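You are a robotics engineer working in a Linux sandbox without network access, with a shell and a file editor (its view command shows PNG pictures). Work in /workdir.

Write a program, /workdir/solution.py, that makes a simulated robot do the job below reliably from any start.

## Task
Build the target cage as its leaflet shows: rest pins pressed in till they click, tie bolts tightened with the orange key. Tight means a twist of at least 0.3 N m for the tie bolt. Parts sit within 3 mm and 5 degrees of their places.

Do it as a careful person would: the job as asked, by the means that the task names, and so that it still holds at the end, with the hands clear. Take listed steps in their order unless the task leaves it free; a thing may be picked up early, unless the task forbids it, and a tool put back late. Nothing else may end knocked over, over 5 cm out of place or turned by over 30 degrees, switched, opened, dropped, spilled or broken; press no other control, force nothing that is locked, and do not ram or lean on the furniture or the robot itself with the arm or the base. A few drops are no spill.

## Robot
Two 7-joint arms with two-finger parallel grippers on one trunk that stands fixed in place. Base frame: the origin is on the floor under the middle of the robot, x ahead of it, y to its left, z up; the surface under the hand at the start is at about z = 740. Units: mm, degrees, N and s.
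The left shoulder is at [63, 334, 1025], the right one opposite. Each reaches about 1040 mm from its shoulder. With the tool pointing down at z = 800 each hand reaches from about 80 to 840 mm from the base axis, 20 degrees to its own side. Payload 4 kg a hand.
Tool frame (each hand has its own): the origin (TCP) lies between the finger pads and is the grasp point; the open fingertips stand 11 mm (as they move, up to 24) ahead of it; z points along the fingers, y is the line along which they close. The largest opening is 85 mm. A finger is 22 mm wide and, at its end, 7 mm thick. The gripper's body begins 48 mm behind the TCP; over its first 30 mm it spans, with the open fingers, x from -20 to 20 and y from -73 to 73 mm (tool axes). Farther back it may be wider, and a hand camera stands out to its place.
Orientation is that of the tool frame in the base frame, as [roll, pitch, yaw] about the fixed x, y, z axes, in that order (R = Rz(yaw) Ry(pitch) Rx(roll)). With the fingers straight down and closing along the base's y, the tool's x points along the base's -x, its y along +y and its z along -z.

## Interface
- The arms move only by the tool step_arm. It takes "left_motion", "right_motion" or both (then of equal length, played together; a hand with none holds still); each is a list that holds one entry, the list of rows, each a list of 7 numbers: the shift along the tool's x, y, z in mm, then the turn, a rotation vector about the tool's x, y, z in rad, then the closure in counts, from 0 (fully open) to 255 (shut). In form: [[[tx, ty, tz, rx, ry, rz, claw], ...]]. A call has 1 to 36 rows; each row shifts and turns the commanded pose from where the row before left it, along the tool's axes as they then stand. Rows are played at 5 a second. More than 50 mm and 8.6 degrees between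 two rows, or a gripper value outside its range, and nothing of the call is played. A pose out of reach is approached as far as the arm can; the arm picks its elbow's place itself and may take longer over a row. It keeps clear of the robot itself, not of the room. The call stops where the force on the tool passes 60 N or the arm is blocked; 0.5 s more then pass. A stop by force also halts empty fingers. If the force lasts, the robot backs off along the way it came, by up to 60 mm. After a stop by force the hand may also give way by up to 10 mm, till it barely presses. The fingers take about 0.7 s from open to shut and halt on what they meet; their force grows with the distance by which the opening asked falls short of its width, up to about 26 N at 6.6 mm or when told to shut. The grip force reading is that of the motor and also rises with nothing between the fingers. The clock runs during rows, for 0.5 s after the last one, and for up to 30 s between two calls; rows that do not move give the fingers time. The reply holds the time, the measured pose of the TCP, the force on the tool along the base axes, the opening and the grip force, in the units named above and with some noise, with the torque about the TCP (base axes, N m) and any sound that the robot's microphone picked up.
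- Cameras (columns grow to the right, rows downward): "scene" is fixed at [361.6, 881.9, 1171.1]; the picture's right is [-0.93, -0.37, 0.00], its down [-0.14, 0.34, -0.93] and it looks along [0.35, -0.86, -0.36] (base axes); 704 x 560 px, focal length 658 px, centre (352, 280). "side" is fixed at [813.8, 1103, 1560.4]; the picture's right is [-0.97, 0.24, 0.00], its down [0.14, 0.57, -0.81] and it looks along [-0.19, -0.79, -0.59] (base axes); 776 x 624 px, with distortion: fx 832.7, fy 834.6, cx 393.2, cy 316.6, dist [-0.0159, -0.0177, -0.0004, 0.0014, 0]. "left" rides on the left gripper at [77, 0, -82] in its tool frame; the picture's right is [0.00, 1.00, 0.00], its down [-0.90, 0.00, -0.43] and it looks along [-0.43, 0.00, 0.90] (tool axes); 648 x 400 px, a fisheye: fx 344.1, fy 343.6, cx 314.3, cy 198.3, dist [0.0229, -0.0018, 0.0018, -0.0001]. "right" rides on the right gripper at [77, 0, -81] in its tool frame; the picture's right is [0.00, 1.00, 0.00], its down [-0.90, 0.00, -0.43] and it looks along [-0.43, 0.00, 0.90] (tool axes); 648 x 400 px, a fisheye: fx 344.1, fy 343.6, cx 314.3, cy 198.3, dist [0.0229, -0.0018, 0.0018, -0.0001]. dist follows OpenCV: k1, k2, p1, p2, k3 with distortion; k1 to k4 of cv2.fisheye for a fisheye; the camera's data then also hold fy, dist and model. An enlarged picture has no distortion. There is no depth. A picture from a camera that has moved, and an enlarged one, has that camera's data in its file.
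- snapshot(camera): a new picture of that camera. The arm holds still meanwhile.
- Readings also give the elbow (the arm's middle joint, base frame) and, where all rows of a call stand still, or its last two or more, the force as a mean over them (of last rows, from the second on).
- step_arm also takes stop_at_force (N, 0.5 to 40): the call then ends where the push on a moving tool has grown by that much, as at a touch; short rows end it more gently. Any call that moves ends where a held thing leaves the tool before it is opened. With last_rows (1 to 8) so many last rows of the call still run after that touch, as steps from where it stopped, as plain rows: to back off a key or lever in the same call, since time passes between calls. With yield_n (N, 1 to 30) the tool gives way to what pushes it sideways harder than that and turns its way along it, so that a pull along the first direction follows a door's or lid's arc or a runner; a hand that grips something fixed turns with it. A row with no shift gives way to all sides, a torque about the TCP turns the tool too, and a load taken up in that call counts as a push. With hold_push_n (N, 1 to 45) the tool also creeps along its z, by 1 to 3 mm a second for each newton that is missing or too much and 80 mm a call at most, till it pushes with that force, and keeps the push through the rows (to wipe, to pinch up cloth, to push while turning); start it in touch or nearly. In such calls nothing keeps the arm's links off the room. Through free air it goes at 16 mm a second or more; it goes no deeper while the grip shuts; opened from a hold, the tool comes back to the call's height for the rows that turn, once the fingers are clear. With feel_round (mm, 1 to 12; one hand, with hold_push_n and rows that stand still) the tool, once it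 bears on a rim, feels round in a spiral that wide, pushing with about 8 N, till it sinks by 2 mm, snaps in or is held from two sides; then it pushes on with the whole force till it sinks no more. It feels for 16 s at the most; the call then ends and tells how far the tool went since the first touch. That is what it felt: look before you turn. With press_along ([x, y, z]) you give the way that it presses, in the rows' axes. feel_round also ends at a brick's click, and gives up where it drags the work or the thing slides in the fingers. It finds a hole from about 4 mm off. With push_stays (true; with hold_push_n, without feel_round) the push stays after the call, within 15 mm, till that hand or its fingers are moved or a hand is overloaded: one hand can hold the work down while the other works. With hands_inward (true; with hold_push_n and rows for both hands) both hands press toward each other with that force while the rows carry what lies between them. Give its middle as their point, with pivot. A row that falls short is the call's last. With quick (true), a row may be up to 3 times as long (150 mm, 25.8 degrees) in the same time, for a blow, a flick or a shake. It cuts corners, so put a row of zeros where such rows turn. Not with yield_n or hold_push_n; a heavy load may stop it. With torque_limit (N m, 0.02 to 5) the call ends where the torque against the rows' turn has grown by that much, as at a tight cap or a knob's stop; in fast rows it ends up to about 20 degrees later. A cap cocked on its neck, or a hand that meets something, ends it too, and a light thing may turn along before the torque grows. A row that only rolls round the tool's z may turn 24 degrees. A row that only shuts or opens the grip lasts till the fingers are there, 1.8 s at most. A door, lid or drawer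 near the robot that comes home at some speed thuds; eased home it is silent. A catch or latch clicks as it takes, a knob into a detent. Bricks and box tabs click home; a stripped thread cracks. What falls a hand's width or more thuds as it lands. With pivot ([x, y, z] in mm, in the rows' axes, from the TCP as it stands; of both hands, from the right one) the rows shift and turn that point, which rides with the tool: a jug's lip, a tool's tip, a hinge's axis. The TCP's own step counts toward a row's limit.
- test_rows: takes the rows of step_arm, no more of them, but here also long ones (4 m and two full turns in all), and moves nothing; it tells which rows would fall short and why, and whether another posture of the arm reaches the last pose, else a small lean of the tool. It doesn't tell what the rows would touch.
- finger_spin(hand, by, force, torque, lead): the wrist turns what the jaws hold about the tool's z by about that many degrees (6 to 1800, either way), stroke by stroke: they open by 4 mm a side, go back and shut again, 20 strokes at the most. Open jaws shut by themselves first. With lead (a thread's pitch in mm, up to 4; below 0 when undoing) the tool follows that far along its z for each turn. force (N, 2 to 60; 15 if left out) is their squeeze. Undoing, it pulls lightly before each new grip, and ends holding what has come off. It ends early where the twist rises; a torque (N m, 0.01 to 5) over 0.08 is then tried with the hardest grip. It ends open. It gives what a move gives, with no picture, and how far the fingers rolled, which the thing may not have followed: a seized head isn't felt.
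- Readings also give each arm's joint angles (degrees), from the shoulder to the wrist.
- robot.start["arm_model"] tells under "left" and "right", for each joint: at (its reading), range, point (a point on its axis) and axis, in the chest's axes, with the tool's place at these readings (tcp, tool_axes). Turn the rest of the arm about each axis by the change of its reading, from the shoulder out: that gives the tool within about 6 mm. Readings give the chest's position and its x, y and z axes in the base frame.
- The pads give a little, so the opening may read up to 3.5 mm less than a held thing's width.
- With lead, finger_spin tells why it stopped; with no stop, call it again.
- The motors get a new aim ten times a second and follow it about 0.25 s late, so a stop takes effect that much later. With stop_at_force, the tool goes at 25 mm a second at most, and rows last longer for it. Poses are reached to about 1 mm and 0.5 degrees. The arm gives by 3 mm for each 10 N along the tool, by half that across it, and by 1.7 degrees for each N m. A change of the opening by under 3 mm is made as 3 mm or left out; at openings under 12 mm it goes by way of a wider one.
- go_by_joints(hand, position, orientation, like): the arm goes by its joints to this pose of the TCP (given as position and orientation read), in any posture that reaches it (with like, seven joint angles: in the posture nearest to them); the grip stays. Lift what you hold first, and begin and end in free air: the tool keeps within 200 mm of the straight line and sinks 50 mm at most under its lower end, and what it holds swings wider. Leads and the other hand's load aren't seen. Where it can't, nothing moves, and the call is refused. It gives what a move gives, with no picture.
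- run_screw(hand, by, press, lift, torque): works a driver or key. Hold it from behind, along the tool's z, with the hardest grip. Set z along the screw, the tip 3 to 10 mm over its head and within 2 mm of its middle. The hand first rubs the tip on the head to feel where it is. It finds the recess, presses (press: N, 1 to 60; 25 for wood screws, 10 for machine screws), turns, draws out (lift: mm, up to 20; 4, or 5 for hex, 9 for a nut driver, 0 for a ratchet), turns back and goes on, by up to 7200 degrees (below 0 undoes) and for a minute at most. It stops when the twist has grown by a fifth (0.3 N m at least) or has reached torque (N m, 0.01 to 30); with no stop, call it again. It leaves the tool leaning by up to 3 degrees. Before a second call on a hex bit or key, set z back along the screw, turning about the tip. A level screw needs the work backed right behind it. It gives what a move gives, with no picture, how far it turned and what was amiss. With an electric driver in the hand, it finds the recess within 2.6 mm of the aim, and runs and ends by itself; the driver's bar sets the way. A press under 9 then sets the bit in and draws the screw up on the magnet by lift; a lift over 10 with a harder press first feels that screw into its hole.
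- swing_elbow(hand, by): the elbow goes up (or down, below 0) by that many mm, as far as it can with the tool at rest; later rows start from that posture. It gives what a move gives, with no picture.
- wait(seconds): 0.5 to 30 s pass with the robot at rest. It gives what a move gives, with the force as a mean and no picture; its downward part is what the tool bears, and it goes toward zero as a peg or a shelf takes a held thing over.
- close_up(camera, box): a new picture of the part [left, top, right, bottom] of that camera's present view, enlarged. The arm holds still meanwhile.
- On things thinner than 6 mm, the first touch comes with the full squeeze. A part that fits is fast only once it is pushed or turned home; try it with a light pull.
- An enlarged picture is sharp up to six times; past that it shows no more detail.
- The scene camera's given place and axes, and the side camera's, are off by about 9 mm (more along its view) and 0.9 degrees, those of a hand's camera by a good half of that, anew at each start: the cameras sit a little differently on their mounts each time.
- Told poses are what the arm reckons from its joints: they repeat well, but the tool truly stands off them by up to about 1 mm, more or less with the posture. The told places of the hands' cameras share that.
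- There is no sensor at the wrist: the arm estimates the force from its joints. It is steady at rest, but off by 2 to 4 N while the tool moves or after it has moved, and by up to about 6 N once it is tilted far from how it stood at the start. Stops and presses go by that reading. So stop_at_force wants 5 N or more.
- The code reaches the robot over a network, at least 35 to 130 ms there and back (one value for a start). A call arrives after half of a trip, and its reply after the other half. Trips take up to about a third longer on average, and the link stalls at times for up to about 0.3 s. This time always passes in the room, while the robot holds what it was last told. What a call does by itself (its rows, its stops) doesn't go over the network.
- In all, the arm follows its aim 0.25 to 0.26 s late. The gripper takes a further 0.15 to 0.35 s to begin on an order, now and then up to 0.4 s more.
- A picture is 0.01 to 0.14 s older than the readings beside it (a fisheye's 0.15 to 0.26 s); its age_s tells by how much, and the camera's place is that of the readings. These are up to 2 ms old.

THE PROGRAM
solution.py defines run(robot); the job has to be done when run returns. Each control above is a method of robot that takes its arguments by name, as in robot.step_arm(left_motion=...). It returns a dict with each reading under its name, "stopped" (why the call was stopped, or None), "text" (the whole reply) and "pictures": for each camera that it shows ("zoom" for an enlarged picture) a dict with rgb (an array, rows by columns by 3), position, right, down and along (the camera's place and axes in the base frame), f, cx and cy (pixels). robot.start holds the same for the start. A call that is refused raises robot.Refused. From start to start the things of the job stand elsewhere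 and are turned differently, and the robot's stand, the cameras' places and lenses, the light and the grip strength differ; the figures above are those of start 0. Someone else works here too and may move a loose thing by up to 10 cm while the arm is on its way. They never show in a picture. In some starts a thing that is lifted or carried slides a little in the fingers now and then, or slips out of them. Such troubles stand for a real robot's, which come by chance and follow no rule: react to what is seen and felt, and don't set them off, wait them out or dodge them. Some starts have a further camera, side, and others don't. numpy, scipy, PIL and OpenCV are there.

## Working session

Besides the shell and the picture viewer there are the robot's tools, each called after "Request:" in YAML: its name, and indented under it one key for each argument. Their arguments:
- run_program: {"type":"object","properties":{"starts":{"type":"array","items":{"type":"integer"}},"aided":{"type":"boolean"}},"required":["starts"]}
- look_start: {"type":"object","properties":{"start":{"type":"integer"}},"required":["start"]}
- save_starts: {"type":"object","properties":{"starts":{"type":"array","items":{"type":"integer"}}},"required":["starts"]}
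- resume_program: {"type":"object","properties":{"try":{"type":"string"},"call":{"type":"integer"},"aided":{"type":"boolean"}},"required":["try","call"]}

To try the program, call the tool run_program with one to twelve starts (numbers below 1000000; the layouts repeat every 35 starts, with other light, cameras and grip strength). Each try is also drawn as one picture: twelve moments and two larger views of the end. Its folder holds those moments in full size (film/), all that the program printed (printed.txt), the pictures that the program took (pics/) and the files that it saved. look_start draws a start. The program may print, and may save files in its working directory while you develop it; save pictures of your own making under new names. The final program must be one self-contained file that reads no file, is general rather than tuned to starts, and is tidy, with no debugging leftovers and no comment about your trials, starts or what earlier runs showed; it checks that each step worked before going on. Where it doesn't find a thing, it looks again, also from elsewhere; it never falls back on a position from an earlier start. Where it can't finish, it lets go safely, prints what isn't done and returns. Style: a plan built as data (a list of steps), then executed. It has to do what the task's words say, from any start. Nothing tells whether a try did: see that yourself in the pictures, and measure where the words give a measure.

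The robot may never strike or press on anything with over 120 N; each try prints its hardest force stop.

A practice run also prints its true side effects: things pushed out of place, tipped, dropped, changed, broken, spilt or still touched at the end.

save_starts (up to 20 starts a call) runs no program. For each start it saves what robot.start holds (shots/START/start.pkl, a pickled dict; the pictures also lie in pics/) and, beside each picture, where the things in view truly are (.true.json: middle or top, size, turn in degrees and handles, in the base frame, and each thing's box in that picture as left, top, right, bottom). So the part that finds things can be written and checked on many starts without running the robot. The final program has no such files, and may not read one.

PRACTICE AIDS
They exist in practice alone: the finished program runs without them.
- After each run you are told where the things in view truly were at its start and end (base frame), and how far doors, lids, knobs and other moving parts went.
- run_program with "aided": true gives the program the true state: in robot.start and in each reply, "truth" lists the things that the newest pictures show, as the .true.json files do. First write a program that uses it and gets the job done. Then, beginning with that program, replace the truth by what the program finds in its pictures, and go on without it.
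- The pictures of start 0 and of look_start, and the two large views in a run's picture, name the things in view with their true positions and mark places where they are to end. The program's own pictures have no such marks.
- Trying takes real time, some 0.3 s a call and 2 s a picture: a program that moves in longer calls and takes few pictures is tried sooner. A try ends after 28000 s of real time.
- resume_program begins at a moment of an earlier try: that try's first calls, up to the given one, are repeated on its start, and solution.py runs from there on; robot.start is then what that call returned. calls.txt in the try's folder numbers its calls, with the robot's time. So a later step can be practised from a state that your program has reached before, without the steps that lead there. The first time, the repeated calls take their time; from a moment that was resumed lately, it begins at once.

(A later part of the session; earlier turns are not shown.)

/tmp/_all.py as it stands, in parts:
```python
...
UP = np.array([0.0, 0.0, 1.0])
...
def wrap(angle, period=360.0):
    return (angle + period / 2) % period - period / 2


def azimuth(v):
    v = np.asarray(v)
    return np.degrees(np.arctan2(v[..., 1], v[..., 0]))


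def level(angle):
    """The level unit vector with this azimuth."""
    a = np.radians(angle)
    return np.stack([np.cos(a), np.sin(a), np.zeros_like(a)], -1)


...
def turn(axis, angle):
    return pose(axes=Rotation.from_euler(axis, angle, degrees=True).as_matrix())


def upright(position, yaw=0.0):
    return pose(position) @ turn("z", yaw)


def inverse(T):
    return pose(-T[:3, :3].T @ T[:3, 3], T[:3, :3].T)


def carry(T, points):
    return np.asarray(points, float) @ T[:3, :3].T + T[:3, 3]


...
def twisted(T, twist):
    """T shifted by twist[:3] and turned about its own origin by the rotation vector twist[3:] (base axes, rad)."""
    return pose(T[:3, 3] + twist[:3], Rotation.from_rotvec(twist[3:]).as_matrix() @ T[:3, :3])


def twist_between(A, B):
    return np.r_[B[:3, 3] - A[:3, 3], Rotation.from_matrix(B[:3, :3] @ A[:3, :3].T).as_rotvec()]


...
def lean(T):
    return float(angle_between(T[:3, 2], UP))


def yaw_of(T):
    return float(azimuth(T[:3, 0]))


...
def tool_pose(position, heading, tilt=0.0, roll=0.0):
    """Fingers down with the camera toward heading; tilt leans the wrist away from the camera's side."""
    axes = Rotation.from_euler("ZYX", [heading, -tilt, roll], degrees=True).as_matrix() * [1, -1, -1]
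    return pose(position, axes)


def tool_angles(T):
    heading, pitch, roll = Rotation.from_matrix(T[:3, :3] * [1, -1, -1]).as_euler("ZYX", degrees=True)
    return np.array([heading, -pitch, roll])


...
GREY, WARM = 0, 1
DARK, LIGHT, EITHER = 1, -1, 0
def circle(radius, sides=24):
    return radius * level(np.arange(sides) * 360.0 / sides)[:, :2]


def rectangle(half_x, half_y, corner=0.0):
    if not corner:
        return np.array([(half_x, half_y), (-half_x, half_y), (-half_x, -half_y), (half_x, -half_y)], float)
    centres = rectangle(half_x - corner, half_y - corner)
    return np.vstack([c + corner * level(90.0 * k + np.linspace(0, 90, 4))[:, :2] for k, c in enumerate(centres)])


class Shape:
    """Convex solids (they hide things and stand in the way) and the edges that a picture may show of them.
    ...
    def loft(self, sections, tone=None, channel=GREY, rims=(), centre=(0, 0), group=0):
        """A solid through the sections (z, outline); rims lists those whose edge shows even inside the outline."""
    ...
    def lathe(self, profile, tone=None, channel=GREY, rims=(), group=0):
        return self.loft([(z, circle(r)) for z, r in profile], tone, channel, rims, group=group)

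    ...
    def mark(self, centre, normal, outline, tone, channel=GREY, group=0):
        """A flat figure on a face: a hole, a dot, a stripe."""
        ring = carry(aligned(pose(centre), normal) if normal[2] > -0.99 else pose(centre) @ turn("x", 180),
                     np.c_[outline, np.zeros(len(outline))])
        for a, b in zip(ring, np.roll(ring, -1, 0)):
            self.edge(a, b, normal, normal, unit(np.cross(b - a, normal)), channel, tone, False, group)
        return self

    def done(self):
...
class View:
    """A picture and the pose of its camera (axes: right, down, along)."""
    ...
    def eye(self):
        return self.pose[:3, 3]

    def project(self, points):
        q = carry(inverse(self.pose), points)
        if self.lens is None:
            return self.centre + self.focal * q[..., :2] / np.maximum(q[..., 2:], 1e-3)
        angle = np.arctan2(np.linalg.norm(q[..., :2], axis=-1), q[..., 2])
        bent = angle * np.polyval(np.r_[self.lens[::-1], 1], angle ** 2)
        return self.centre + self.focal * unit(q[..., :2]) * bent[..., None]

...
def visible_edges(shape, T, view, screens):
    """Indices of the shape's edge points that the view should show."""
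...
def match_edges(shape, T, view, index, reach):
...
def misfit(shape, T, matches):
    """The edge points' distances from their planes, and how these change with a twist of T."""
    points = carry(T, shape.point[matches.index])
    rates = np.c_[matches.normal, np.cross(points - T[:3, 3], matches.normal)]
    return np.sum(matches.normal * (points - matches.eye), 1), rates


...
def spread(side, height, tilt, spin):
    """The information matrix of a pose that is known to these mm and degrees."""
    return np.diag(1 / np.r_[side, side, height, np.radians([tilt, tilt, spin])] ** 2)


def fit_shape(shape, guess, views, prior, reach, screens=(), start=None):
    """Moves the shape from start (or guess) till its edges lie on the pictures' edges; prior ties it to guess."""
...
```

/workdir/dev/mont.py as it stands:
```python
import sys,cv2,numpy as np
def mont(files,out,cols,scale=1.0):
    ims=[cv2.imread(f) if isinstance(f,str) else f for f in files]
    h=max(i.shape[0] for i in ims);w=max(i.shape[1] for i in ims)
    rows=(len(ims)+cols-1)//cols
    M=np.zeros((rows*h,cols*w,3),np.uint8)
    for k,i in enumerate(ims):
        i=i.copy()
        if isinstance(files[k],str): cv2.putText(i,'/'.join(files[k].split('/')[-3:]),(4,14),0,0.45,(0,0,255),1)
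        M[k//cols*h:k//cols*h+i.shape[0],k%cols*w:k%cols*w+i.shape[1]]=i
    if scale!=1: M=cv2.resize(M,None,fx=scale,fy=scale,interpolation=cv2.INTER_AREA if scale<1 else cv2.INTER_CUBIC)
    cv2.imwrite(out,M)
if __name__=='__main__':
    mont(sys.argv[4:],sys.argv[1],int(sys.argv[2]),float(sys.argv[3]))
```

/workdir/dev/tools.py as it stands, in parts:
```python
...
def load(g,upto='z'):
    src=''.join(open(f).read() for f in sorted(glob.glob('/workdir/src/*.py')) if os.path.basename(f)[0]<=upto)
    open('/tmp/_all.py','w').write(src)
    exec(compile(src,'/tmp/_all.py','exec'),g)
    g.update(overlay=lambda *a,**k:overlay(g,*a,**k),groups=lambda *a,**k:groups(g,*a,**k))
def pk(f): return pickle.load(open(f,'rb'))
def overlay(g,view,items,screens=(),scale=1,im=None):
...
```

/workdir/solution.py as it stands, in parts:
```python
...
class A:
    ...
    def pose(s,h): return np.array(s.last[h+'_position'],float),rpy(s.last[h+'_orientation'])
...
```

```bash
cd /workdir; cat > dev/lib1.py <<'E'

import pickle,time
class A:
    def __init__(s,robot):
        s.r=robot; s.last=robot.start; s.claw={'left':0,'right':0}; s.aim={h:s.tool(h) for h in s.claw}
    def tool(s,h): return pose(s.last[h+'_position'],Rotation.from_euler('xyz',s.last[h+'_orientation'],degrees=True).as_matrix())
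    def go(s,h,p,hd,tilt=0,step=45,ang=8,claw=None,hold=2,quiet=False,**kw):
        T0=s.aim[h]; p=np.array(p,float); a0=tool_angles(T0); S=np.array([63,334 if h=='left' else -334,0])
        mid=azimuth(T0[:3,3]-S)+(-1 if h=='left' else 1)*s.last[h+'_joint angles'][6]
        a0[0]=mid+wrap(a0[0]-mid); az=azimuth(p-S); a1=np.array([az+wrap(hd-az),tilt,0])
        if claw is not None: s.claw[h]=claw
        n=max(1,int(np.ceil(max(np.linalg.norm(p-T0[:3,3])/step,np.linalg.norm(a1-a0)/ang))))
        rows=[];Tk=T0
        for k in range(1,n+1):
            Tn=tool_pose(T0[:3,3]+(p-T0[:3,3])*k/n,*(a0+(a1-a0)*k/n)); D=inverse(Tk)@Tn
            rows.append([*D[:3,3],*Rotation.from_matrix(D[:3,:3]).as_rotvec(),s.claw[h]]); Tk=Tn
        rows+=[[0,0,0,0,0,0,s.claw[h]]]*hold
        for i in range(0,len(rows),36):
            t=time.time()
            s.last=L=s.r.step_arm(**{h+'_motion':[rows[i:i+36]]},**kw)
            if L['stopped']: break
        e=twist_between(Tk,s.tool(h))
        if not quiet: print('go',h,np.round(p,1),hd,tilt,'err',np.round(e[:3],1),np.round(np.degrees(e[3:]),1),'F',L[h+'_force'],L[h+'_grip_width'],L['stopped'],'t',L['t'],'q',L[h+'_joint angles'],round(time.time()-t,1))
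        s.aim[h]=s.tool(h) if L['stopped'] or np.linalg.norm(e[:3])>3 else Tk
        return e
    def save(s,name,r,cam):
        pic=dict(r['pictures'][cam]); pic['read']={k:v for k,v in s.last.items() if k not in('pictures','text','truth')}
        pickle.dump(pic,open(name+'.pkl','wb'))
    def snap(s,cam,name):
        r=s.r.snapshot(camera=cam); s.save(name,r,cam); return r
    def zoom(s,cam,box,name):
        r=s.r.close_up(camera=cam,box=box); s.save(name,r,'zoom'); return r
    def zoomat(s,h,P,size,name):
        v=View(s.r.start['pictures'][h]); v.pose=s.tool(h)@pose((77,0,-81.3))@turn('y',-25.5)@turn('z',90)
        u,w=v.project(np.array(P,float)); half=min(200,344*size/2/np.linalg.norm(v.eye-P))
        u=np.clip(u,half,648-half);w=np.clip(w,half,400-half)
        return s.zoom(h,[int(u-half),int(w-half),int(u+half),int(w+half)],name)
    def look(s,h,P,dist,hd,tilt,size,name,up=8):
        R=tool_pose((0,0,0),hd,tilt)[:3,:3]; a=np.radians(25.5-up); d=R@np.array([-np.sin(a),0,np.cos(a)])
        s.go(h,np.array(P)-dist*d-R@[77,0,-81.3],hd,tilt)
        return s.zoomat(h,P,size,name)
E
cat src/[abc]_*.py dev/lib1.py > solution.py; cat >> solution.py <<'E'
def run(robot):
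    a=A(robot); P=[567,-38,754]
    a.go('right',[330,-480,1080],-30)
    for i,(d,y,t) in enumerate([(300,-35,25),(300,40,10),(300,-110,10),(300,100,-10),(260,-35,0),(300,-35,45),(220,-35,25)]):
        a.look('left',P,d,y,t,240,'cl%d'%i)
    for i,(d,y,t) in enumerate([(170,-35,25),(170,40,0),(170,-110,-10),(170,-35,-15)]):
        a.look('left',[637,97,770],d,y,t,80,'post%d'%i)
    for i,(d,y,t) in enumerate([(190,0,0),(190,-90,0),(190,100,-10)]):
        a.look('left',[481,39,748],d,y,t,120,'sbar%d'%i)
    for i,(d,y,t) in enumerate([(240,0,0),(240,100,-10)]):
        a.look('left',[429,-30,748],d,y,t,210,'lbar%d'%i)
    a.look('left',[520,170,752],300,-10,25,260,'stand0')
    a.look('left',[520,170,752],300,60,0,260,'stand1')
    # stiction trials
    rng=np.random.default_rng(0)
    for k in range(8):
        p=np.array([rng.uniform(450,620),rng.uniform(0,200),930]); 
        a.go('left',p+[0,0,50],-20,15*(k%3),quiet=True,hold=0)
        e0=a.go('left',p+[0,0,20],-20,15*(k%3),step=12,quiet=True)
        e1=a.go('left',p+[0,0,10],-20,15*(k%3),step=4,quiet=True)
        e2=a.go('left',p+[0,0,4]-e1[:3],-20,15*(k%3),step=3,quiet=True)
        e3=a.go('left',p-e1[:3],-20,15*(k%3),step=2,quiet=True)
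        print('stick',*[np.round(e,1) for e in (e0[:3],e1[:3],e2[:3]-e1[:3],e3[:3]-e1[:3])],np.round(np.degrees(e3[3:]),2))
    # gripper pictures
    a.go('left',[500,200,1000],0,0)
    a.go('right',[470,-20,1010],90,75)
    for i,(hd,c) in enumerate([(0,0),(0,190),(90,190),(90,150),(90,0),(90,255)]):
        a.go('left',[500,200,1000],hd,0,claw=c,hold=6)
        a.zoom('right',[124,0,524,400],'grip%d'%i)
        if hd==90 or c==0: a.zoom('left',[124 if c else 60,0,524 if c else 588,400],'own%d'%i)
    a.go('left',[330,480,1080],30,claw=0)
    a.go('right',[470,-60,1010],30,25)
    for i,(d,y,t) in enumerate([(300,35,25),(300,-40,10),(300,110,10),(300,-100,-10),(260,35,0),(300,35,45)]):
        a.look('right',P,d,y,t,240,'cr%d'%i)
    a.go('right',[470,-150,1030],30,25)
    for i,(d,y,t) in enumerate([(380,10,25),(380,90,0),(380,-70,0),(330,150,-20)]):
        a.look('right',[500,-228,800],d,y,t,330,'rack%d'%i)
    for i,(d,y,t) in enumerate([(200,10,25),(200,90,-5),(200,-70,-5)]):
        a.look('right',[533,-195,870],d,y,t,60,'bolt%d'%i)
    for i,(d,y,t) in enumerate([(220,10,25),(220,90,-5),(220,-70,-5),(220,170,-20)]):
        a.look('right',[465,-232,815],d,y,t,100,'key%d'%i)
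    for i,(d,y,t) in enumerate([(200,170,-20),(200,90,-15),(200,-70,-15)]):
        a.look('right',[395,-237,790],d,y,t,120,'pin%d'%i)
E
```

```text
(no output)
```

Request:
run_program:
  starts: [7]

```text
start 7: the program ran to its end; ended at 250 s after 139 calls; force stops 0; side effects: none; picture: runs/006_start7/film.png
truly, at the start (base frame, mm): cage base plate middle [567.0, -38.0, 747.0], turned -89.0 degrees; hexagon post middle [406.0, 222.0, 770.0], turned 4.0 degrees; hexagon post middle [637.0, 97.0, 770.0], turned -26.0 degrees; hexagon post middle [391.0, 104.0, 770.0], turned -167.0 degrees; hexagon post middle [332.0, 162.0, 770.0], turned 140.0 degrees; hexagon post middle [548.0, 241.0, 770.0], turned -174.0 degrees; hexagon post middle [451.0, 250.0, 770.0], turned -85.0 degrees; hexagon post middle [392.0, 176.0, 770.0], turned 146.0 degrees; hexagon post middle [688.0, 236.0, 770.0], turned -65.0 degrees; long cage bar middle [359.0, -24.0, 748.0], turned -99.0 degrees; short cage bar middle [476.0, -98.0, 748.0], turned -90.0 degrees; long cage bar middle [429.0, -30.0, 748.0], turned -86.0 degrees; short cage bar middle [481.0, 39.0, 748.0], turned -91.0 degrees; tie bolt middle [533.0, -195.0, 814.0], turned -86.0 degrees; tie bolt middle [537.0, -259.0, 814.0], turned -86.0 degrees; tie bolt middle [593.0, -192.0, 814.0], turned -86.0 degrees
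truly, at the end (base frame, mm): cage base plate middle [567.0, -38.0, 747.0], turned -89.0 degrees; hexagon post middle [406.0, 222.0, 770.0], turned 4.0 degrees; hexagon post middle [637.0, 97.0, 770.0], turned -26.0 degrees; hexagon post middle [391.0, 104.0, 770.0], turned -167.0 degrees; hexagon post middle [332.0, 162.0, 770.0], turned 140.0 degrees; hexagon post middle [548.0, 241.0, 770.0], turned -174.0 degrees; hexagon post middle [451.0, 250.0, 770.0], turned -85.0 degrees; hexagon post middle [392.0, 176.0, 770.0], turned 146.0 degrees; hexagon post middle [688.0, 236.0, 770.0], turned -65.0 degrees; long cage bar middle [359.0, -24.0, 748.0], turned -99.0 degrees; short cage bar middle [476.0, -98.0, 748.0], turned -90.0 degrees; long cage bar middle [429.0, -30.0, 748.0], turned -86.0 degrees; short cage bar middle [481.0, 39.0, 748.0], turned -91.0 degrees; tie bolt middle [533.0, -195.0, 814.0], turned -86.0 degrees; tie bolt middle [537.0, -259.0, 814.0], turned -86.0 degrees; tie bolt middle [593.0, -192.0, 814.0], turned -86.0 degrees
one t 188.9 q [4.3, 19.9, -21.8, 142.0, 4.5, -24.5, 7.9] 3.3
go right [ 470. -150. 1030.] 30 25 err [-0.4  0.7  0.4] [ 0.2  0.  -0. ] F [-0.2, 1.6, 0.7] 85.2 None t 191.2 q [-17.9, 7.5, -43.1, 109.5, 3.7, 40.1, 3.9] 2.0
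go right [ 416.3 -242.8 1070.5] 10 25 err [-0.2  0.9  0.4] [-0.   0.2  0. ] F [0.9, 3.2, 1.2] 85.2 None t 192.8 q [-26.6, -10.1, -34.3, 114.3, -8.2, 49.4, 5.4] 2.1
go right [ 500.  -190.7 1081.1] 90 0 err [-0.2  0.6 -0.7] [-0.1 -0.1 -0.1] F [-1.0, 0.4, -1.0] 85.2 None t 196.0 q [-7.4, 25.6, -41.1, 73.5, 16.7, 86.7, 58.2] 2.6
go right [ 512.7 -263.  1081.1] -70 0 err [0.2 0.9 0.1] [-0.1 -0.1  0.1] F [0.6, 0.0, 1.8] 85.2 None t 201.1 q [5.3, 20.2, -4.6, 75.2, 1.7, 84.5, -79.7] 3.7
go right [ 412.8 -177.6 1011.7] 150 -20 err [-0.6  0.4  0.2] [-0.2  0.1 -0. ] F [0.6, 0.1, 1.5] 85.2 None t 207.7 q [-8.5, 13.5, -56.0, 108.0, 34.6, 64.0, 88.3] 6.5
go right [ 472.4 -205.7  962.1] 10 25 err [-0.3  0.3 -0.3] [0.1 0.2 0.2] F [0.5, 1.5, 1.2] 85.2 None t 212.6 q [5.4, 8.7, -15.8, 120.8, 14.6, 27.0, -21.8] 4.6
go right [ 533.  -202.3  980.5] 90 -5 err [ 0.2 -0.  -0.4] [0.2 0.  0.1] F [-1.1, 0.5, 0.1] 85.2 None t 215.9 q [-3.6, 33.4, -36.6, 80.1, 24.2, 75.8, 54.7] 2.6
go right [ 530.5 -188.2  980.5] -70 -5 err [-0.5  0.5 -0.1] [0.  0.2 0.1] F [0.0, 0.1, 0.1] 85.2 None t 221.2 q [12.9, 28.2, -1.0, 81.7, -4.8, 70.9, -82.1] 5.0
go right [ 401.8 -243.1  926.9] 10 25 err [-0.1  0.4 -0.2] [ 0.   0.  -0.1] F [0.2, 1.3, 2.0] 85.2 None t 224.6 q [6.2, 2.8, -10.7, 136.6, 12.6, 16.2, -18.4] 3.1
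go right [ 465.  -231.6  944. ] 90 -5 err [ 0.1  0.4 -0.5] [-0.   0.1  0.1] F [0.0, -0.6, 1.3] 85.2 None t 228.1 q [-7.4, 26.0, -34.8, 98.7, 21.3, 63.5, 54.9] 3.9
go right [ 465.1 -232.4  944. ] -70 -5 err [-0.3  1.1 -0.5] [ 0.2  0.1 -0.1] F [-0.8, 0.9, 0.5] 85.2 None t 233.1 q [10.7, 21.3, 1.5, 100.3, -6.6, 59.5, -76.1] 4.1
go right [ 431.7 -226.1  939.5] 170 -20 err [-0.3  0.6 -0.3] [-0.1  0.  -0. ] F [1.2, 0.4, 0.9] 85.2 None t 240.3 q [-19.9, 14.6, -52.6, 122.5, 40.4, 39.6, 110.0] 6.7
go right [ 373.7 -233.3  898.6] 170 -20 err [-1.2  1.5  0.5] [-0.1  0.  -0. ] F [1.6, 1.4, -0.1] 85.2 None t 241.8 q [-13.9, 12.0, -48.8, 135.2, 48.6, 30.8, 95.7] 0.9
go right [ 395.  -225.   900.1] 90 -15 err [-0.2  1.1 -0.2] [ 0.   0.1 -0.2] F [-0.5, 1.0, 0.9] 85.2 None t 245.0 q [5.5, 25.4, -31.6, 110.9, 29.3, 60.0, 36.5] 2.6
go right [ 399.1 -248.3  900.1] -70 -15 err [0.1 1.5 0.1] [-0.1  0.2 -0. ] F [-0.2, -0.2, -0.1] 85.2 None t 250.0 q [0.3, 20.0, -0.9, 114.7, -17.7, 51.8, -59.5] 3.7
```

```bash
cd /workdir; R=$(ls -d runs/*start7 | tail -1); echo $R; cut -c1-200 $R/printed.txt | sed 's/F \[[^]]*\]//' | awk 'NR<=33 || NR%3==0'; cat > dev/pm.py <<'E'
import sys,pickle,cv2
from mont import mont
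ims=[]
for f in sys.argv[4:]:
    im=pickle.load(open(f,'rb'))['rgb'][...,::-1].copy(); cv2.putText(im,f.split('/')[-1][:-4],(5,25),0,.9,(0,0,255),2); ims.append(im)
mont(ims,sys.argv[1],int(sys.argv[2]),float(sys.argv[3]))
E
python3 dev/pm.py v/m1.png 4 0.75 $R/grip?.pkl $R/own[025].pkl $R/rack[03].pkl $R/stand0.pkl
```

```text
runs/006_start7
go right [ 330. -480. 1080.] -30 0 err [ 0.4 -0.3 -0.2] [ 0.  -0.   0.3]  85.2 None t 6.4 q [-47.7, 0.6, -18.5, 99.8, 0.2, 79.6, -0.5] 5.7
go left [505.9   4.8 945.2] -35 25 err [ 0.3 -0.2 -0.2] [ 0.1  0.1 -0.1]  85.2 None t 11.1 q [43.3, 23.5, 9.7, 102.8, -7.9, 29.3, 5.9] 5.4
go left [549.7 -52.5 958. ] 40 10 err [ 0.1  0.2 -0.1] [ 0.3 -0.2 -0.2]  85.2 None t 14.2 q [56.9, 48.2, 34.5, 54.9, -15.4, 79.6, -70.4] 2.7
go left [574.7 -16.8 958. ] -110 10 err [0.1 0.4 0.3] [ 0.1 -0.1  0.3]  85.2 None t 19.0 q [25.8, 45.9, -7.5, 54.7, -4.4, 77.7, 79.6] 4.3
go left [558.6   9.8 953.4] 100 -10 err [ 0.2 -0.1  0.8] [-0.2 -0.   0.2]  85.2 None t 25.4 q [48.7, 41.3, 39.6, 71.4, -35.7, 72.5, -107.7] 5.4
go left [568.  -38.7 920.7] -35 0 err [ 0.  -0.5  0.7] [0.1 0.  0.2]  85.2 None t 29.9 q [41.2, 49.8, 13.2, 52.8, -10.2, 78.4, 4.3] 3.3
go left [456.   39.7 908.2] -35 45 err [-0.1 -0.4  0. ] [0.1 0.3 0.2]  85.2 None t 32.7 q [29.9, 21.5, -9.1, 135.7, -13.1, -22.2, 11.9] 2.3
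go left [514.5  -1.2 865.9] -35 25 err [ 0.  -0.6  0.6] [0.2 0.1 0.2]  85.2 None t 34.5 q [42.8, 32.0, 9.1, 106.4, -14.0, 17.5, 11.1] 1.5
go left [589.8 130.  832.3] -35 25 err [-0.5 -0.  -0.1] [0.2 0.1 0.2]  85.2 None t 36.3 q [11.5, 36.9, -7.2, 106.0, -13.2, 14.1, 30.6] 1.7
go left [617.2  80.4 850.8] 40 0 err [-0.5 -0.1 -0. ] [-0.  -0.1  0.2]  85.2 None t 39.4 q [38.7, 52.8, 32.3, 65.3, -27.2, 68.8, -47.6] 2.4
go left [640.9 107.8 854.1] -110 -10 err [-0.5  0.   0.2] [-0.1  0.1  0.2]  85.2 None t 44.2 q [27.1, 52.6, 3.2, 59.9, 7.8, 68.6, 81.8] 4.3
go left [633.7  99.3 854.8] -35 -15 err [-0.2 -0.2 -0.7] [0.3 0.2 0.2]  85.2 None t 47.2 q [26.9, 66.5, 15.5, 31.1, -10.0, 98.0, 15.9] 2.0
go left [461.1  39.  847.9] 0 0 err [-0.  -0.8  0.3] [ 0.  -0.1  0.1]  85.2 None t 49.4 q [50.5, 38.4, 23.3, 93.4, -18.1, 51.9, -20.7] 1.5
go left [481.   58.9 847.9] -90 0 err [-0.1 -0.8  0.3] [0.2 0.1 0.4]  85.2 None t 52.9 q [32.1, 38.0, -1.1, 91.3, 1.0, 50.9, 56.0] 2.4
go left [481.4  36.8 849.8] 100 -10 err [-0.1 -0.2  0.4] [0.1 0.1 0.3]  85.2 None t 58.7 q [57.1, 41.0, 43.1, 97.8, -45.4, 53.4, -94.2] 3.8
go left [424.2 -30.  895.6] 0 0 err [ 0.4 -0.9  0.4] [0.1 0.  0.2]  85.2 None t 62.4 q [59.2, 36.6, 24.0, 86.2, -16.0, 60.7, -31.6] 2.6
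go left [425.4  -9.4 894.2] 100 -10 err [ 0.3 -0.5  0.5] [-0.1  0.1  0.4]  85.2 None t 66.0 q [68.7, 35.2, 46.4, 99.1, -40.7, 55.3, -105.9] 3.8
go left [446.5 183.  943.2] -10 25 err [ 0.2 -0.7  0.4] [0.  0.2 0.2]  85.2 None t 70.1 q [54.8, 8.5, 33.1, 126.3, 2.2, 22.4, -15.0] 4.2
go left [526.6 181.4 956.8] 60 0 err [ 0.1 -0.7  0.5] [0.1 0.2 0.2]  85.2 None t 73.1 q [43.0, 32.6, 41.4, 85.9, -22.2, 70.1, -58.6] 2.7
stick [ 0.8 -0.4 -0.1] [ 0.5 -0.3  0. ] [ 0.1 -0.2  0.3] [-0.4 -0.7  0.1] [0.16 0.15 0.4 ]
stick [ 0.5 -0.   0. ] [ 0.3 -0.4  0.2] [ 0.3 -0.3 -0.4] [ 0.1 -0.1 -0.1] [0.14 0.38 0.2 ]
stick [-1.  -0.1 -0.4] [-0.9 -0.3 -0.6] [0.7 0.3 0.8] [ 0.9  0.  -0.1] [0.23 0.13 0.1 ]
stick [-0.7 -0.2 -0.3] [-0.2 -0.1  0.1] [ 0.1 -0.1  0.4] [ 0.4  0.  -0.1] [-0.03  0.22  0.3 ]
stick [-0.4 -0.1  0. ] [ 0.1 -0.2 -0.1] [-0.4  0.5 -0.2] [-0.2  0.3  0.2] [0.12 0.06 0.23]
stick [ 0.3  0.3 -0.2] [ 0.8  0.2 -0.1] [-0.4  0.5 -0.3] [-0.3  0.3 -0.4] [0.35 0.19 0.45]
stick [ 0.1  0.3 -0.4] [ 0.6  0.2 -0.1] [ 0.1  0.8 -0.4] [-0.5  0.2 -0.1] [ 0.09 -0.03  0.1 ]
stick [ 0.5  0.4 -1. ] [ 0.3  0.4 -0.3] [0.3 0.4 0.3] [-0.3 -0.1  0.1] [0.19 0.25 0.23]
go left [ 500.  200. 1000.] 0 0 err [-0.4  0.1  0.4] [ 0.2 -0.1  0.2]  85.2 None t 134.9 q [27.6, 22.7, 16.3, 87.1, -6.4, 71.1, -10.6] 2.4
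go right [ 470.  -20. 1010.] 90 75 err [-0.3 -0.1 -0.7] [-0.1  0.3  0.2]  85.2 None t 139.8 q [-6.0, 37.6, -10.6, 112.6, -80.6, 70.4, 147.6] 5.3
go left [ 500.  200. 1000.] 0 0 err [-0.4  0.1  0.5] [ 0.2 -0.1  0.2]  85.2 None t 141.8 q [27.6, 22.7, 16.3, 87.1, -6.4, 71.1, -10.6] 2.6
go left [ 500.  200. 1000.] 0 0 err [-0.3  0.   0.6] [-0.   0.3  0.1]  21.5 None t 144.7 q [27.3, 22.9, 16.2, 86.8, -6.7, 71.5, -10.3] 3.0
go left [ 500.  200. 1000.] 90 0 err [-0.3  0.3  0.9] [-0.   0.2  0.4]  21.5 None t 148.9 q [41.0, 25.0, 37.2, 87.3, -15.6, 73.1, -92.1] 4.4
go left [ 500.  200. 1000.] 90 0 err [-0.2  0.4  0.9] [-0.   0.2  0.4]  34.8 None t 151.4 q [41.0, 25.0, 37.2, 87.3, -15.6, 73.1, -92.1] 2.4
go left [ 330.  480. 1080.] 30 0 err [-1.3 -0.6  1. ] [-0.1  0.   0.3]  85.2 None t 160.2 q [15.7, -1.8, 44.2, 101.4, 1.2, 80.0, -2.0] 3.1
go right [549.7 -23.5 958. ] -40 10 err [-1.   0.4 -0.8] [-0.3 -0.   0.2]  85.2 None t 168.8 q [64.1, 47.1, 57.4, 69.6, -30.2, 76.3, -52.6] 3.1
go right [568.  -37.3 920.7] 35 0 err [-0.8  0.4 -0.1] [-0.1  0.2 -0. ]  85.2 None t 184.6 q [46.2, 45.9, 34.4, 66.2, -24.8, 75.0, 21.2] 4.0
go right [ 416.3 -242.8 1070.5] 10 25 err [-0.2  0.9  0.4] [-0.   0.2  0. ]  85.2 None t 192.8 q [-26.6, -10.1, -34.3, 114.3, -8.2, 49.4, 5.4] 2.1
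go right [ 412.8 -177.6 1011.7] 150 -20 err [-0.6  0.4  0.2] [-0.2  0.1 -0. ]  85.2 None t 207.7 q [-8.5, 13.5, -56.0, 108.0, 34.6, 64.0, 88.3] 6.5
go right [ 530.5 -188.2  980.5] -70 -5 err [-0.5  0.5 -0.1] [0.  0.2 0.1]  85.2 None t 221.2 q [12.9, 28.2, -1.0, 81.7, -4.8, 70.9, -82.1] 5.0
go right [ 465.1 -232.4  944. ] -70 -5 err [-0.3  1.1 -0.5] [ 0.2  0.1 -0.1]  85.2 None t 233.1 q [10.7, 21.3, 1.5, 100.3, -6.6, 59.5, -76.1] 4.1
go right [ 395.  -225.   900.1] 90 -15 err [-0.2  1.1 -0.2] [ 0.   0.1 -0.2]  85.2 None t 245.0 q [5.5, 25.4, -31.6, 110.9, 29.3, 60.0, 36.5] 2.6
```

View /workdir/v/m1.png

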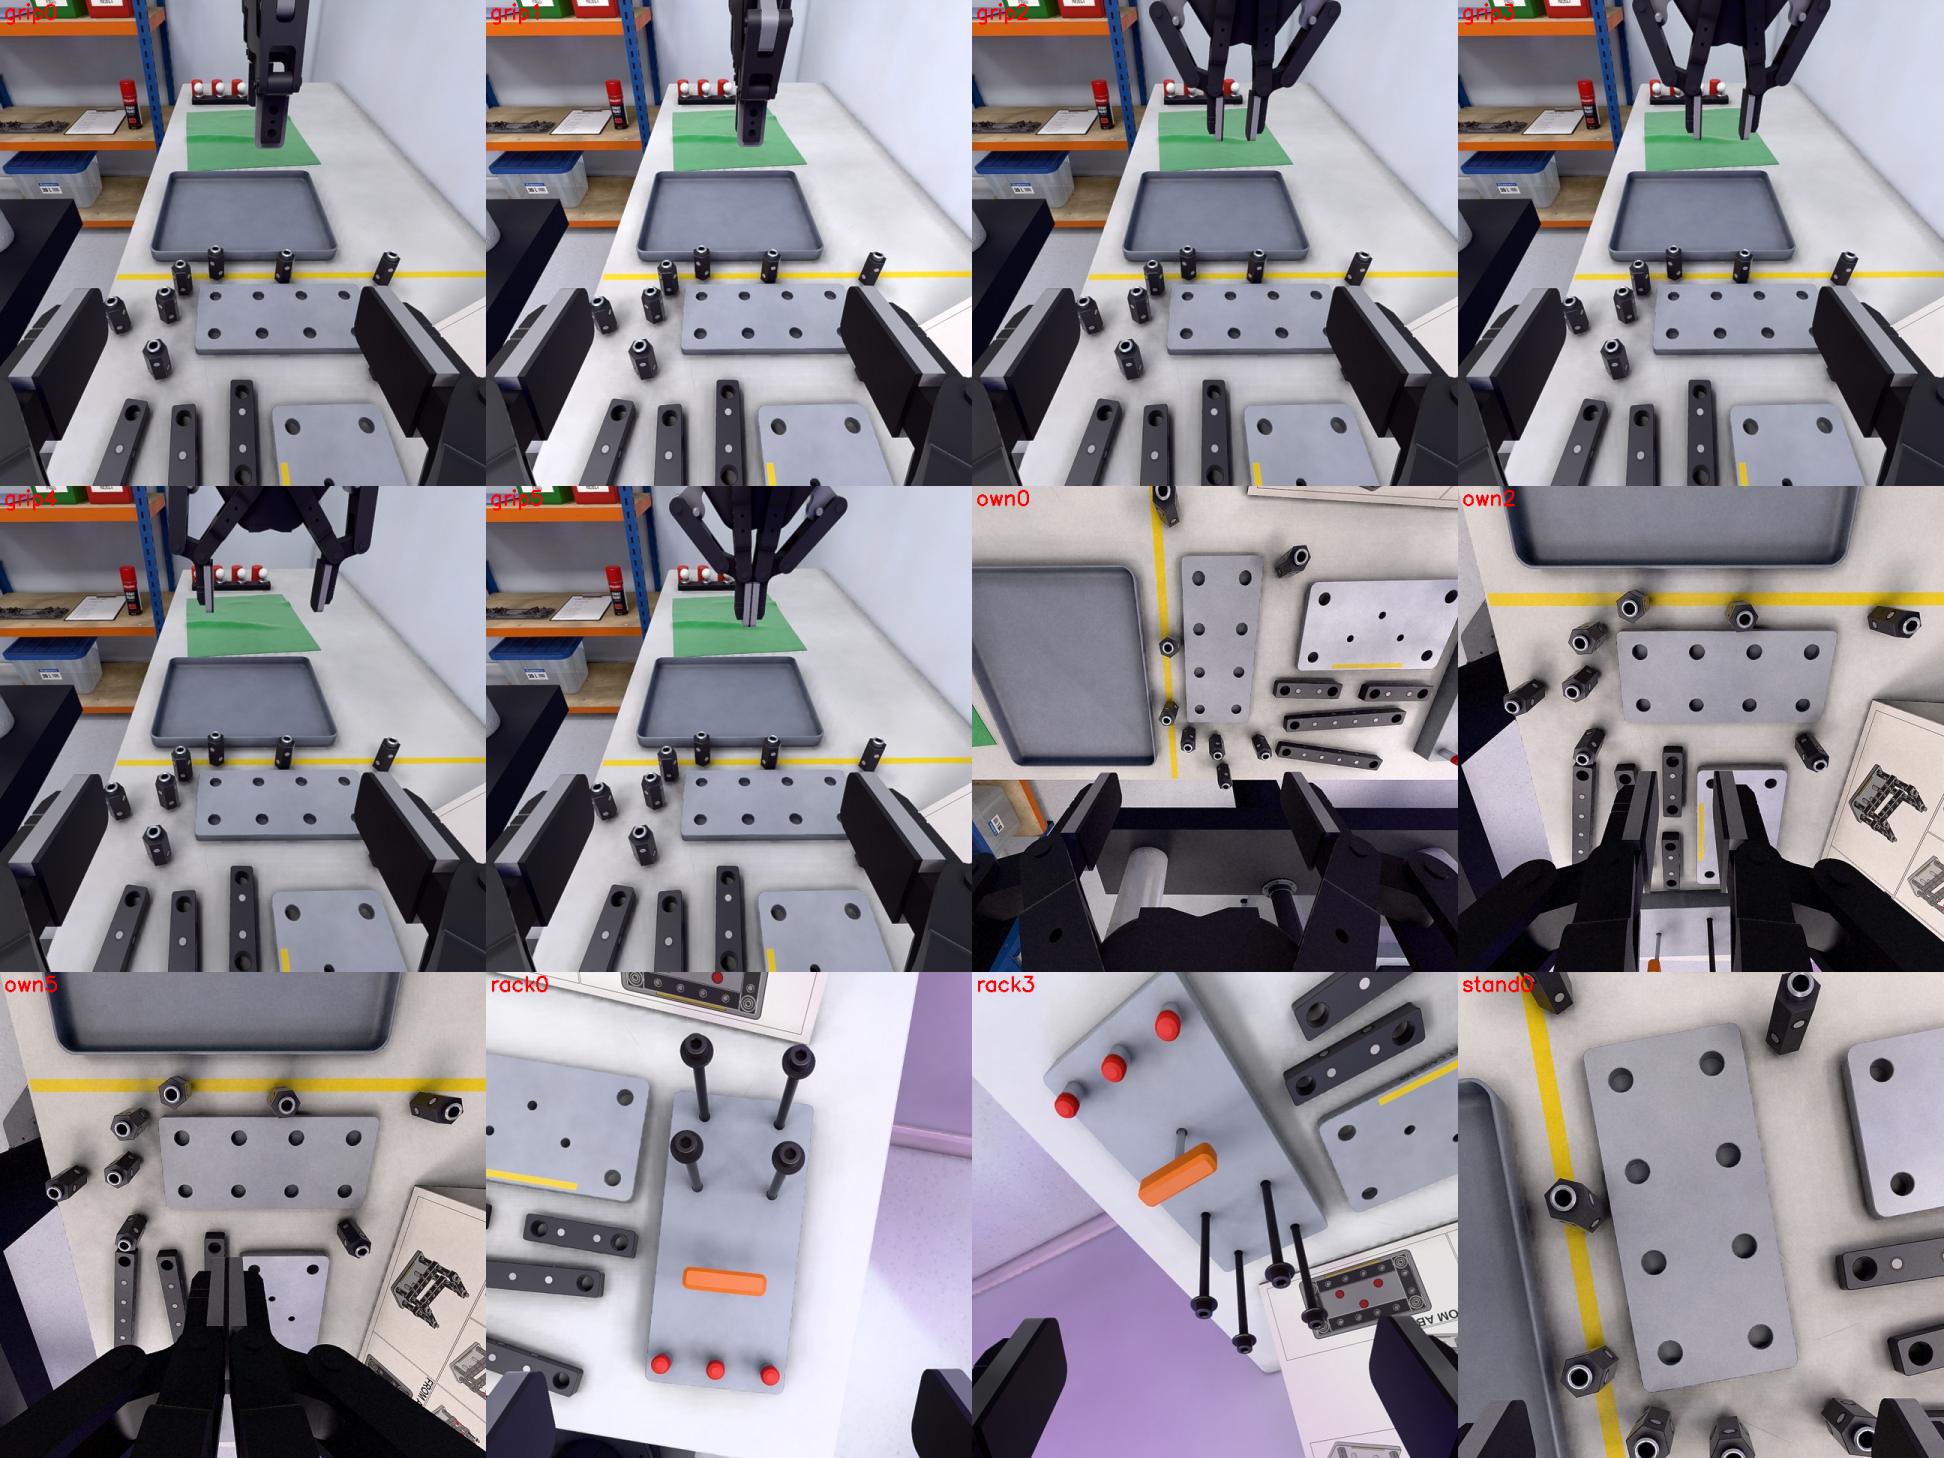

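```bash
cd /workdir/dev; cat > meas.py <<'E'
from tools import *
load(globals(),'c')
def tool_of(p,h): r=p['read']; return pose(r[h+'_position'],Rotation.from_euler('xyz',r[h+'_orientation'],degrees=True).as_matrix())
def joint(build,th,sig,T,views,prior,reaches=(3,2,1.2,.8,.6,.5,.4),cam=False,fk=(.3,.05),scr=()):
    names=list(sig); n=len(names); K=len(views); th=dict(th); T0=T; eps=np.zeros((K,6)); C=np.zeros(6); th0=dict(th)
    for v in views: v.base=v.pose.copy()
    for w in reaches:
      for rep in range(2):
        sh=build(th); D=[]
        for k in names:
            s2=build({**th,k:th[k]+1e-3}); D.append((s2.point-sh.point)/1e-3 if len(s2.point)==len(sh.point) else (sh.point-build({**th,k:th[k]-1e-3}).point)/1e-3)
        N=n+12+6*K; H=np.zeros((N,N)); g=np.zeros(N); sup=[]
        for i,v in enumerate(views):
            v.pose=v.base@twisted(np.eye(4),C); Ti=twisted(T,eps[i])
            idx=visible_edges(sh,Ti,v,scr); m=match_edges(sh,Ti,v,idx,w); e,J=misfit(sh,Ti,m)
            wt=m.found/(1+(e/(.4*max(w,2*m.pixel)))**2)**2/.3**2*np.where(sh.tone[idx]==0,.4,1); sup.append((m.found&(abs(e)<max(.3,m.pixel))).mean())
            A=np.zeros((len(e),N)); nl=m.normal@Ti[:3,:3]
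            for k in range(n): A[:,k]=np.sum(nl*D[k][idx],1)
            A[:,n:n+6]=J; A[:,n+12+6*i:n+18+6*i]=J
            if cam:
                P=carry(inverse(v.pose),carry(Ti,sh.point[idx])); nc=m.normal@v.pose[:3,:3]; A[:,n+6:n+12]=-np.c_[nc,np.cross(P,nc)]
            H+=A.T@(A*wt[:,None]); g+=A.T@(e*wt)
            S=spread(fk[0],fk[0],fk[1],fk[1]); sl=slice(n+12+6*i,n+18+6*i); H[sl,sl]+=S; g[sl]+=S@eps[i]
        for k,nm in enumerate(names): H[k,k]+=1/sig[nm]**2; g[k]+=(th[nm]-th0[nm])/sig[nm]**2
        H[n:n+6,n:n+6]+=prior; g[n:n+6]+=prior@twist_between(T0,T); S=spread(5,5,1,1); H[n+6:n+12,n+6:n+12]+=S; g[n+6:n+12]+=S@C
        d=-np.linalg.solve(H,g)
        for k,nm in enumerate(names): th[nm]+=d[k]
        T=twisted(T,d[n:n+6]); C+=d[n+6:n+12]; eps+=d[n+12:].reshape(K,6)
    sd=np.sqrt(np.diag(np.linalg.inv(H)))
    print({k:(round(float(th[k]),2),round(float(sd[i]),2)) for i,k in enumerate(names)})
    print(' pose',T[:3,3],round(yaw_of(T),2),round(lean(T),2),'sup',np.array(sup),'eps rms',eps[:,:3].std(0),np.degrees(eps[:,3:].std(0)))
    if cam: print(' cam',C[:3],np.degrees(C[3:]),sd[n+6:n+9],np.degrees(sd[n+9:n+12]))
    return th,T,[twisted(T,e) for e in eps],twisted(np.eye(4),C)
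R='/workdir/runs/006_start7'
def V(names,C): return [View(pk(f),C) for f in sorted(glob.glob(f'{R}/{names}.pkl'))]
def plate(t):
    s=Shape().loft([(-14,rectangle(100,55,8)),(0,rectangle(100,55,8))])
    for a in(-1,1):
        for b in(-1,1): s.mark((a*t['hx'],b*t['hy'],0),UP,circle(t['r'],32),DARK,group=90)
    for h in[(-t['px'],t['py']),(t['px'],t['py']),(0,t['qy'])]: s.mark((*h,0),UP,circle(t['pr']),DARK,group=91)
    s.spacing=1.513
    return s.mark((0,t['sy'],.1),UP,rectangle(t['sx'],t['sw']),LIGHT,WARM,group=1).done()
if __name__=='__main__':
  t=dict(hx=80,hy=36,r=7.3,px=34,py=-12,qy=16,pr=4.2,sy=-48,sx=50,sw=3); Cs={}
  for h in 'lr':
    vs=V(f'c{h}?',np.eye(4)); sig={k:1 for k in t}; sig['hx']=.01
    th,T,Ts,C=joint(plate,t,sig,upright((567,-38,754),-89),vs,spread(3,1,.05,2),(7,6,5,4,3,2,1.2,.8,.6,.5),cam=True); Cs[h]=C
    for f in sorted(glob.glob(f'{R}/c{h}?.pkl')):
        p=pk(f); Tt=tool_of(p,'left' if h=='l' else 'right'); print('   ',p['position']-carry(Tt,(76.9,0,-81.3)),end='')
    print()
  pickle.dump(Cs,open('C7.pkl','wb'))
  cv2.imwrite('../v/m1.png',overlay(vs[4],[(plate(th),Ts[4])],scale=2)[300:1000])
E
python3 meas.py
```

```text
{'hx': (80.0, 0.01), 'hy': (36.0, 0.02), 'r': (7.5, 0.01), 'px': (34.02, 0.03), 'py': (-12.05, 0.03), 'qy': (15.98, 0.04), 'pr': (4.45, 0.01), 'sy': (-49.06, 0.02), 'sx': (50.0, 0.04), 'sw': (2.95, 0.01)}
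 pose [566.89 -37.34 753.07] -89.45 0.04 sup [1. 1. 1. 1. 1. 1. 1.] eps rms [0.17 0.14 0.18] [0.01 0.01 0.02]
 cam [ 1.4  -1.78  1.32] [-0.3  -0.44  0.39] [0.29 0.32 0.42] [0.05 0.06 0.16]
    [-0.46  0.13 -0.22]    [-0.55  0.08  0.06]    [-0.34 -0.09 -0.11]    [-0.25  0.14  0.  ]    [-0.28  0.19  0.03]    [-0.3   0.15  0.12]    [-0.54  0.29  0.04]
{'hx': (80.0, 0.01), 'hy': (36.0, 0.02), 'r': (7.45, 0.01), 'px': (34.01, 0.03), 'py': (-12.05, 0.03), 'qy': (15.97, 0.04), 'pr': (4.38, 0.02), 'sy': (-49.06, 0.03), 'sx': (49.97, 0.05), 'sw': (2.93, 0.01)}
 pose [566.5  -36.03 753.48] -89.08 0.04 sup [1. 1. 1. 1. 1. 1.] eps rms [0.34 0.34 0.1 ] [0.02 0.01 0.14]
 cam [-1.87  6.61  8.2 ] [-0.14  0.41  0.14] [0.31 0.34 0.42] [0.06 0.06 0.16]
    [0.11 1.09 0.28]    [0.23 0.71 0.07]    [-0.27  1.43  0.17]    [-0.13  0.62  0.03]    [-0.02  1.43  0.17]    [0.21 0.87 0.22]
```

```bash
cd /workdir/dev; cat > meas2.py <<'E'
from meas import *
Cs=pk('C7.pkl'); ims=[]
def post(t):
    sh,en=t['sh'],t['en']; s=Shape(1.513)
    s.loft([(-sh,circle(t['R'],6)),(sh,circle(t['R'],6))],DARK)
    s.lathe([(sh,t['r']),(en-t['c'],t['r']),(en,t['r']-t['c'])],EITHER,group=10); s.lathe([(-en,t['r']-t['c']),(t['c']-en,t['r']),(-sh,t['r'])],EITHER,group=20)
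    for k in range(6):
        n=level(30.+60*k); s.mark(n*t['df']+UP*t['dz']*(-1)**k,n,circle(t['dr']),LIGHT,group=90)
    s.mark(UP*t['bz'],UP,circle(t['br']),DARK,group=91)
    return s.done()
t=dict(sh=23,en=29.5,R=12.6,r=7,c=1,df=11.1,dz=10,dr=2.9,bz=29,br=4.6)
vs=V('post?',Cs['l']); best=max((fit_shape(post(t),upright((637,97,769),-26+k),vs,spread(2,1,.1,3),3) for k in(0,60)),key=lambda f:f.support); print(best.support,yaw_of(best.pose))
th,T,Ts,_=joint(post,t,{k:.5 for k in t},best.pose,vs,spread(3,2,.1,3),(2,1.2,.8,.6,.5,.4))
ims+=[overlay(vs[i],[(post(th),Ts[i])]) for i in(0,1,3)]
def bar(t,n):
    s=Shape(2.013); o=rectangle(t['L'],t['W'],t['cr']); s.loft([(-t['H'],o),(t['H'],o)],DARK)
    for x in ([-t['d1'],t['d1']]+([-t['d2'],t['d2']] if n==4 else [])):
        for nn,d in((UP,t['dh']),(level(90.),t['dw']),(level(-90.),t['dw'])): s.mark((x,0,0)+nn*d,nn,circle(t['dr']),LIGHT,group=90)
    for x in(-t['hx'],t['hx']): s.mark((x,0,t['H']),UP,circle(t['hr']),EITHER,group=30)
    return s.done()
for nm,t,n,T in(('sbar?',dict(L=49,W=12,H=8,cr=3,d1=16,dh=8.2,dw=12.2,dr=3,hx=36,hr=7.5),2,upright((481,39.5,747),-91)),('lbar?',dict(L=93,W=12,H=8,cr=3,d1=16,d2=48,dh=8.2,dw=12.2,dr=3,hx=80,hr=7.5),4,upright((429,-29.5,747),-86))):
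    vs=V(nm,Cs['l']); b=lambda t:bar(t,n); sig={k:.5 for k in t}; sig['H']=.1
    th,T,Ts,_=joint(b,t,sig,T,vs,spread(3,1,.1,3)); ims+=[overlay(vs[i],[(b(th),Ts[i])]) for i in((0,2) if n==2 else (0,))]
mont(ims,'../v/m1.png',3)
E
python3 meas2.py; cd ..; R=runs/006_start7;  python3 dev/pm.py v/m2.png 5 0.6 $R/bolt?.pkl $R/key?.pkl $R/pin[01].pkl
```

```text
0.7066189624329159 34.25583241991021
{'sh': (22.03, 0.12), 'en': (29.47, 0.38), 'R': (12.69, 0.04), 'r': (6.99, 0.08), 'c': (1.03, 0.38), 'df': (11.23, 0.07), 'dz': (9.89, 0.12), 'dr': (3.15, 0.06), 'bz': (29.0, 0.5), 'br': (4.6, 0.5)}
 pose [636.45  97.02 769.37] 34.0 0.08 sup [0.85 0.95 0.91 0.91] eps rms [0.24 0.18 0.06] [0. 0. 0.]
{'L': (48.78, 0.12), 'W': (11.92, 0.04), 'H': (7.92, 0.08), 'cr': (2.86, 0.15), 'd1': (15.96, 0.05), 'dh': (8.48, 0.13), 'dw': (12.2, 0.5), 'dr': (3.13, 0.03), 'hx': (35.92, 0.11), 'hr': (7.8, 0.05)}
 pose [480.9   38.93 747.67] -91.36 0.03 sup [1.   0.93 0.85] eps rms [0.33 0.04 0.04] [0.01 0.   0.01]
{'L': (93.02, 0.2), 'W': (12.08, 0.03), 'H': (7.82, 0.08), 'cr': (3.23, 0.18), 'd1': (16.0, 0.05), 'd2': (48.02, 0.11), 'dh': (8.53, 0.13), 'dw': (12.19, 0.06), 'dr': (3.13, 0.02), 'hx': (80.11, 0.18), 'hr': (7.75, 0.06)}
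 pose [429.42 -29.77 747.21] -85.76 0.09 sup [1.   0.97] eps rms [0.29 0.17 0.02] [0.02 0.01 0.03]
```

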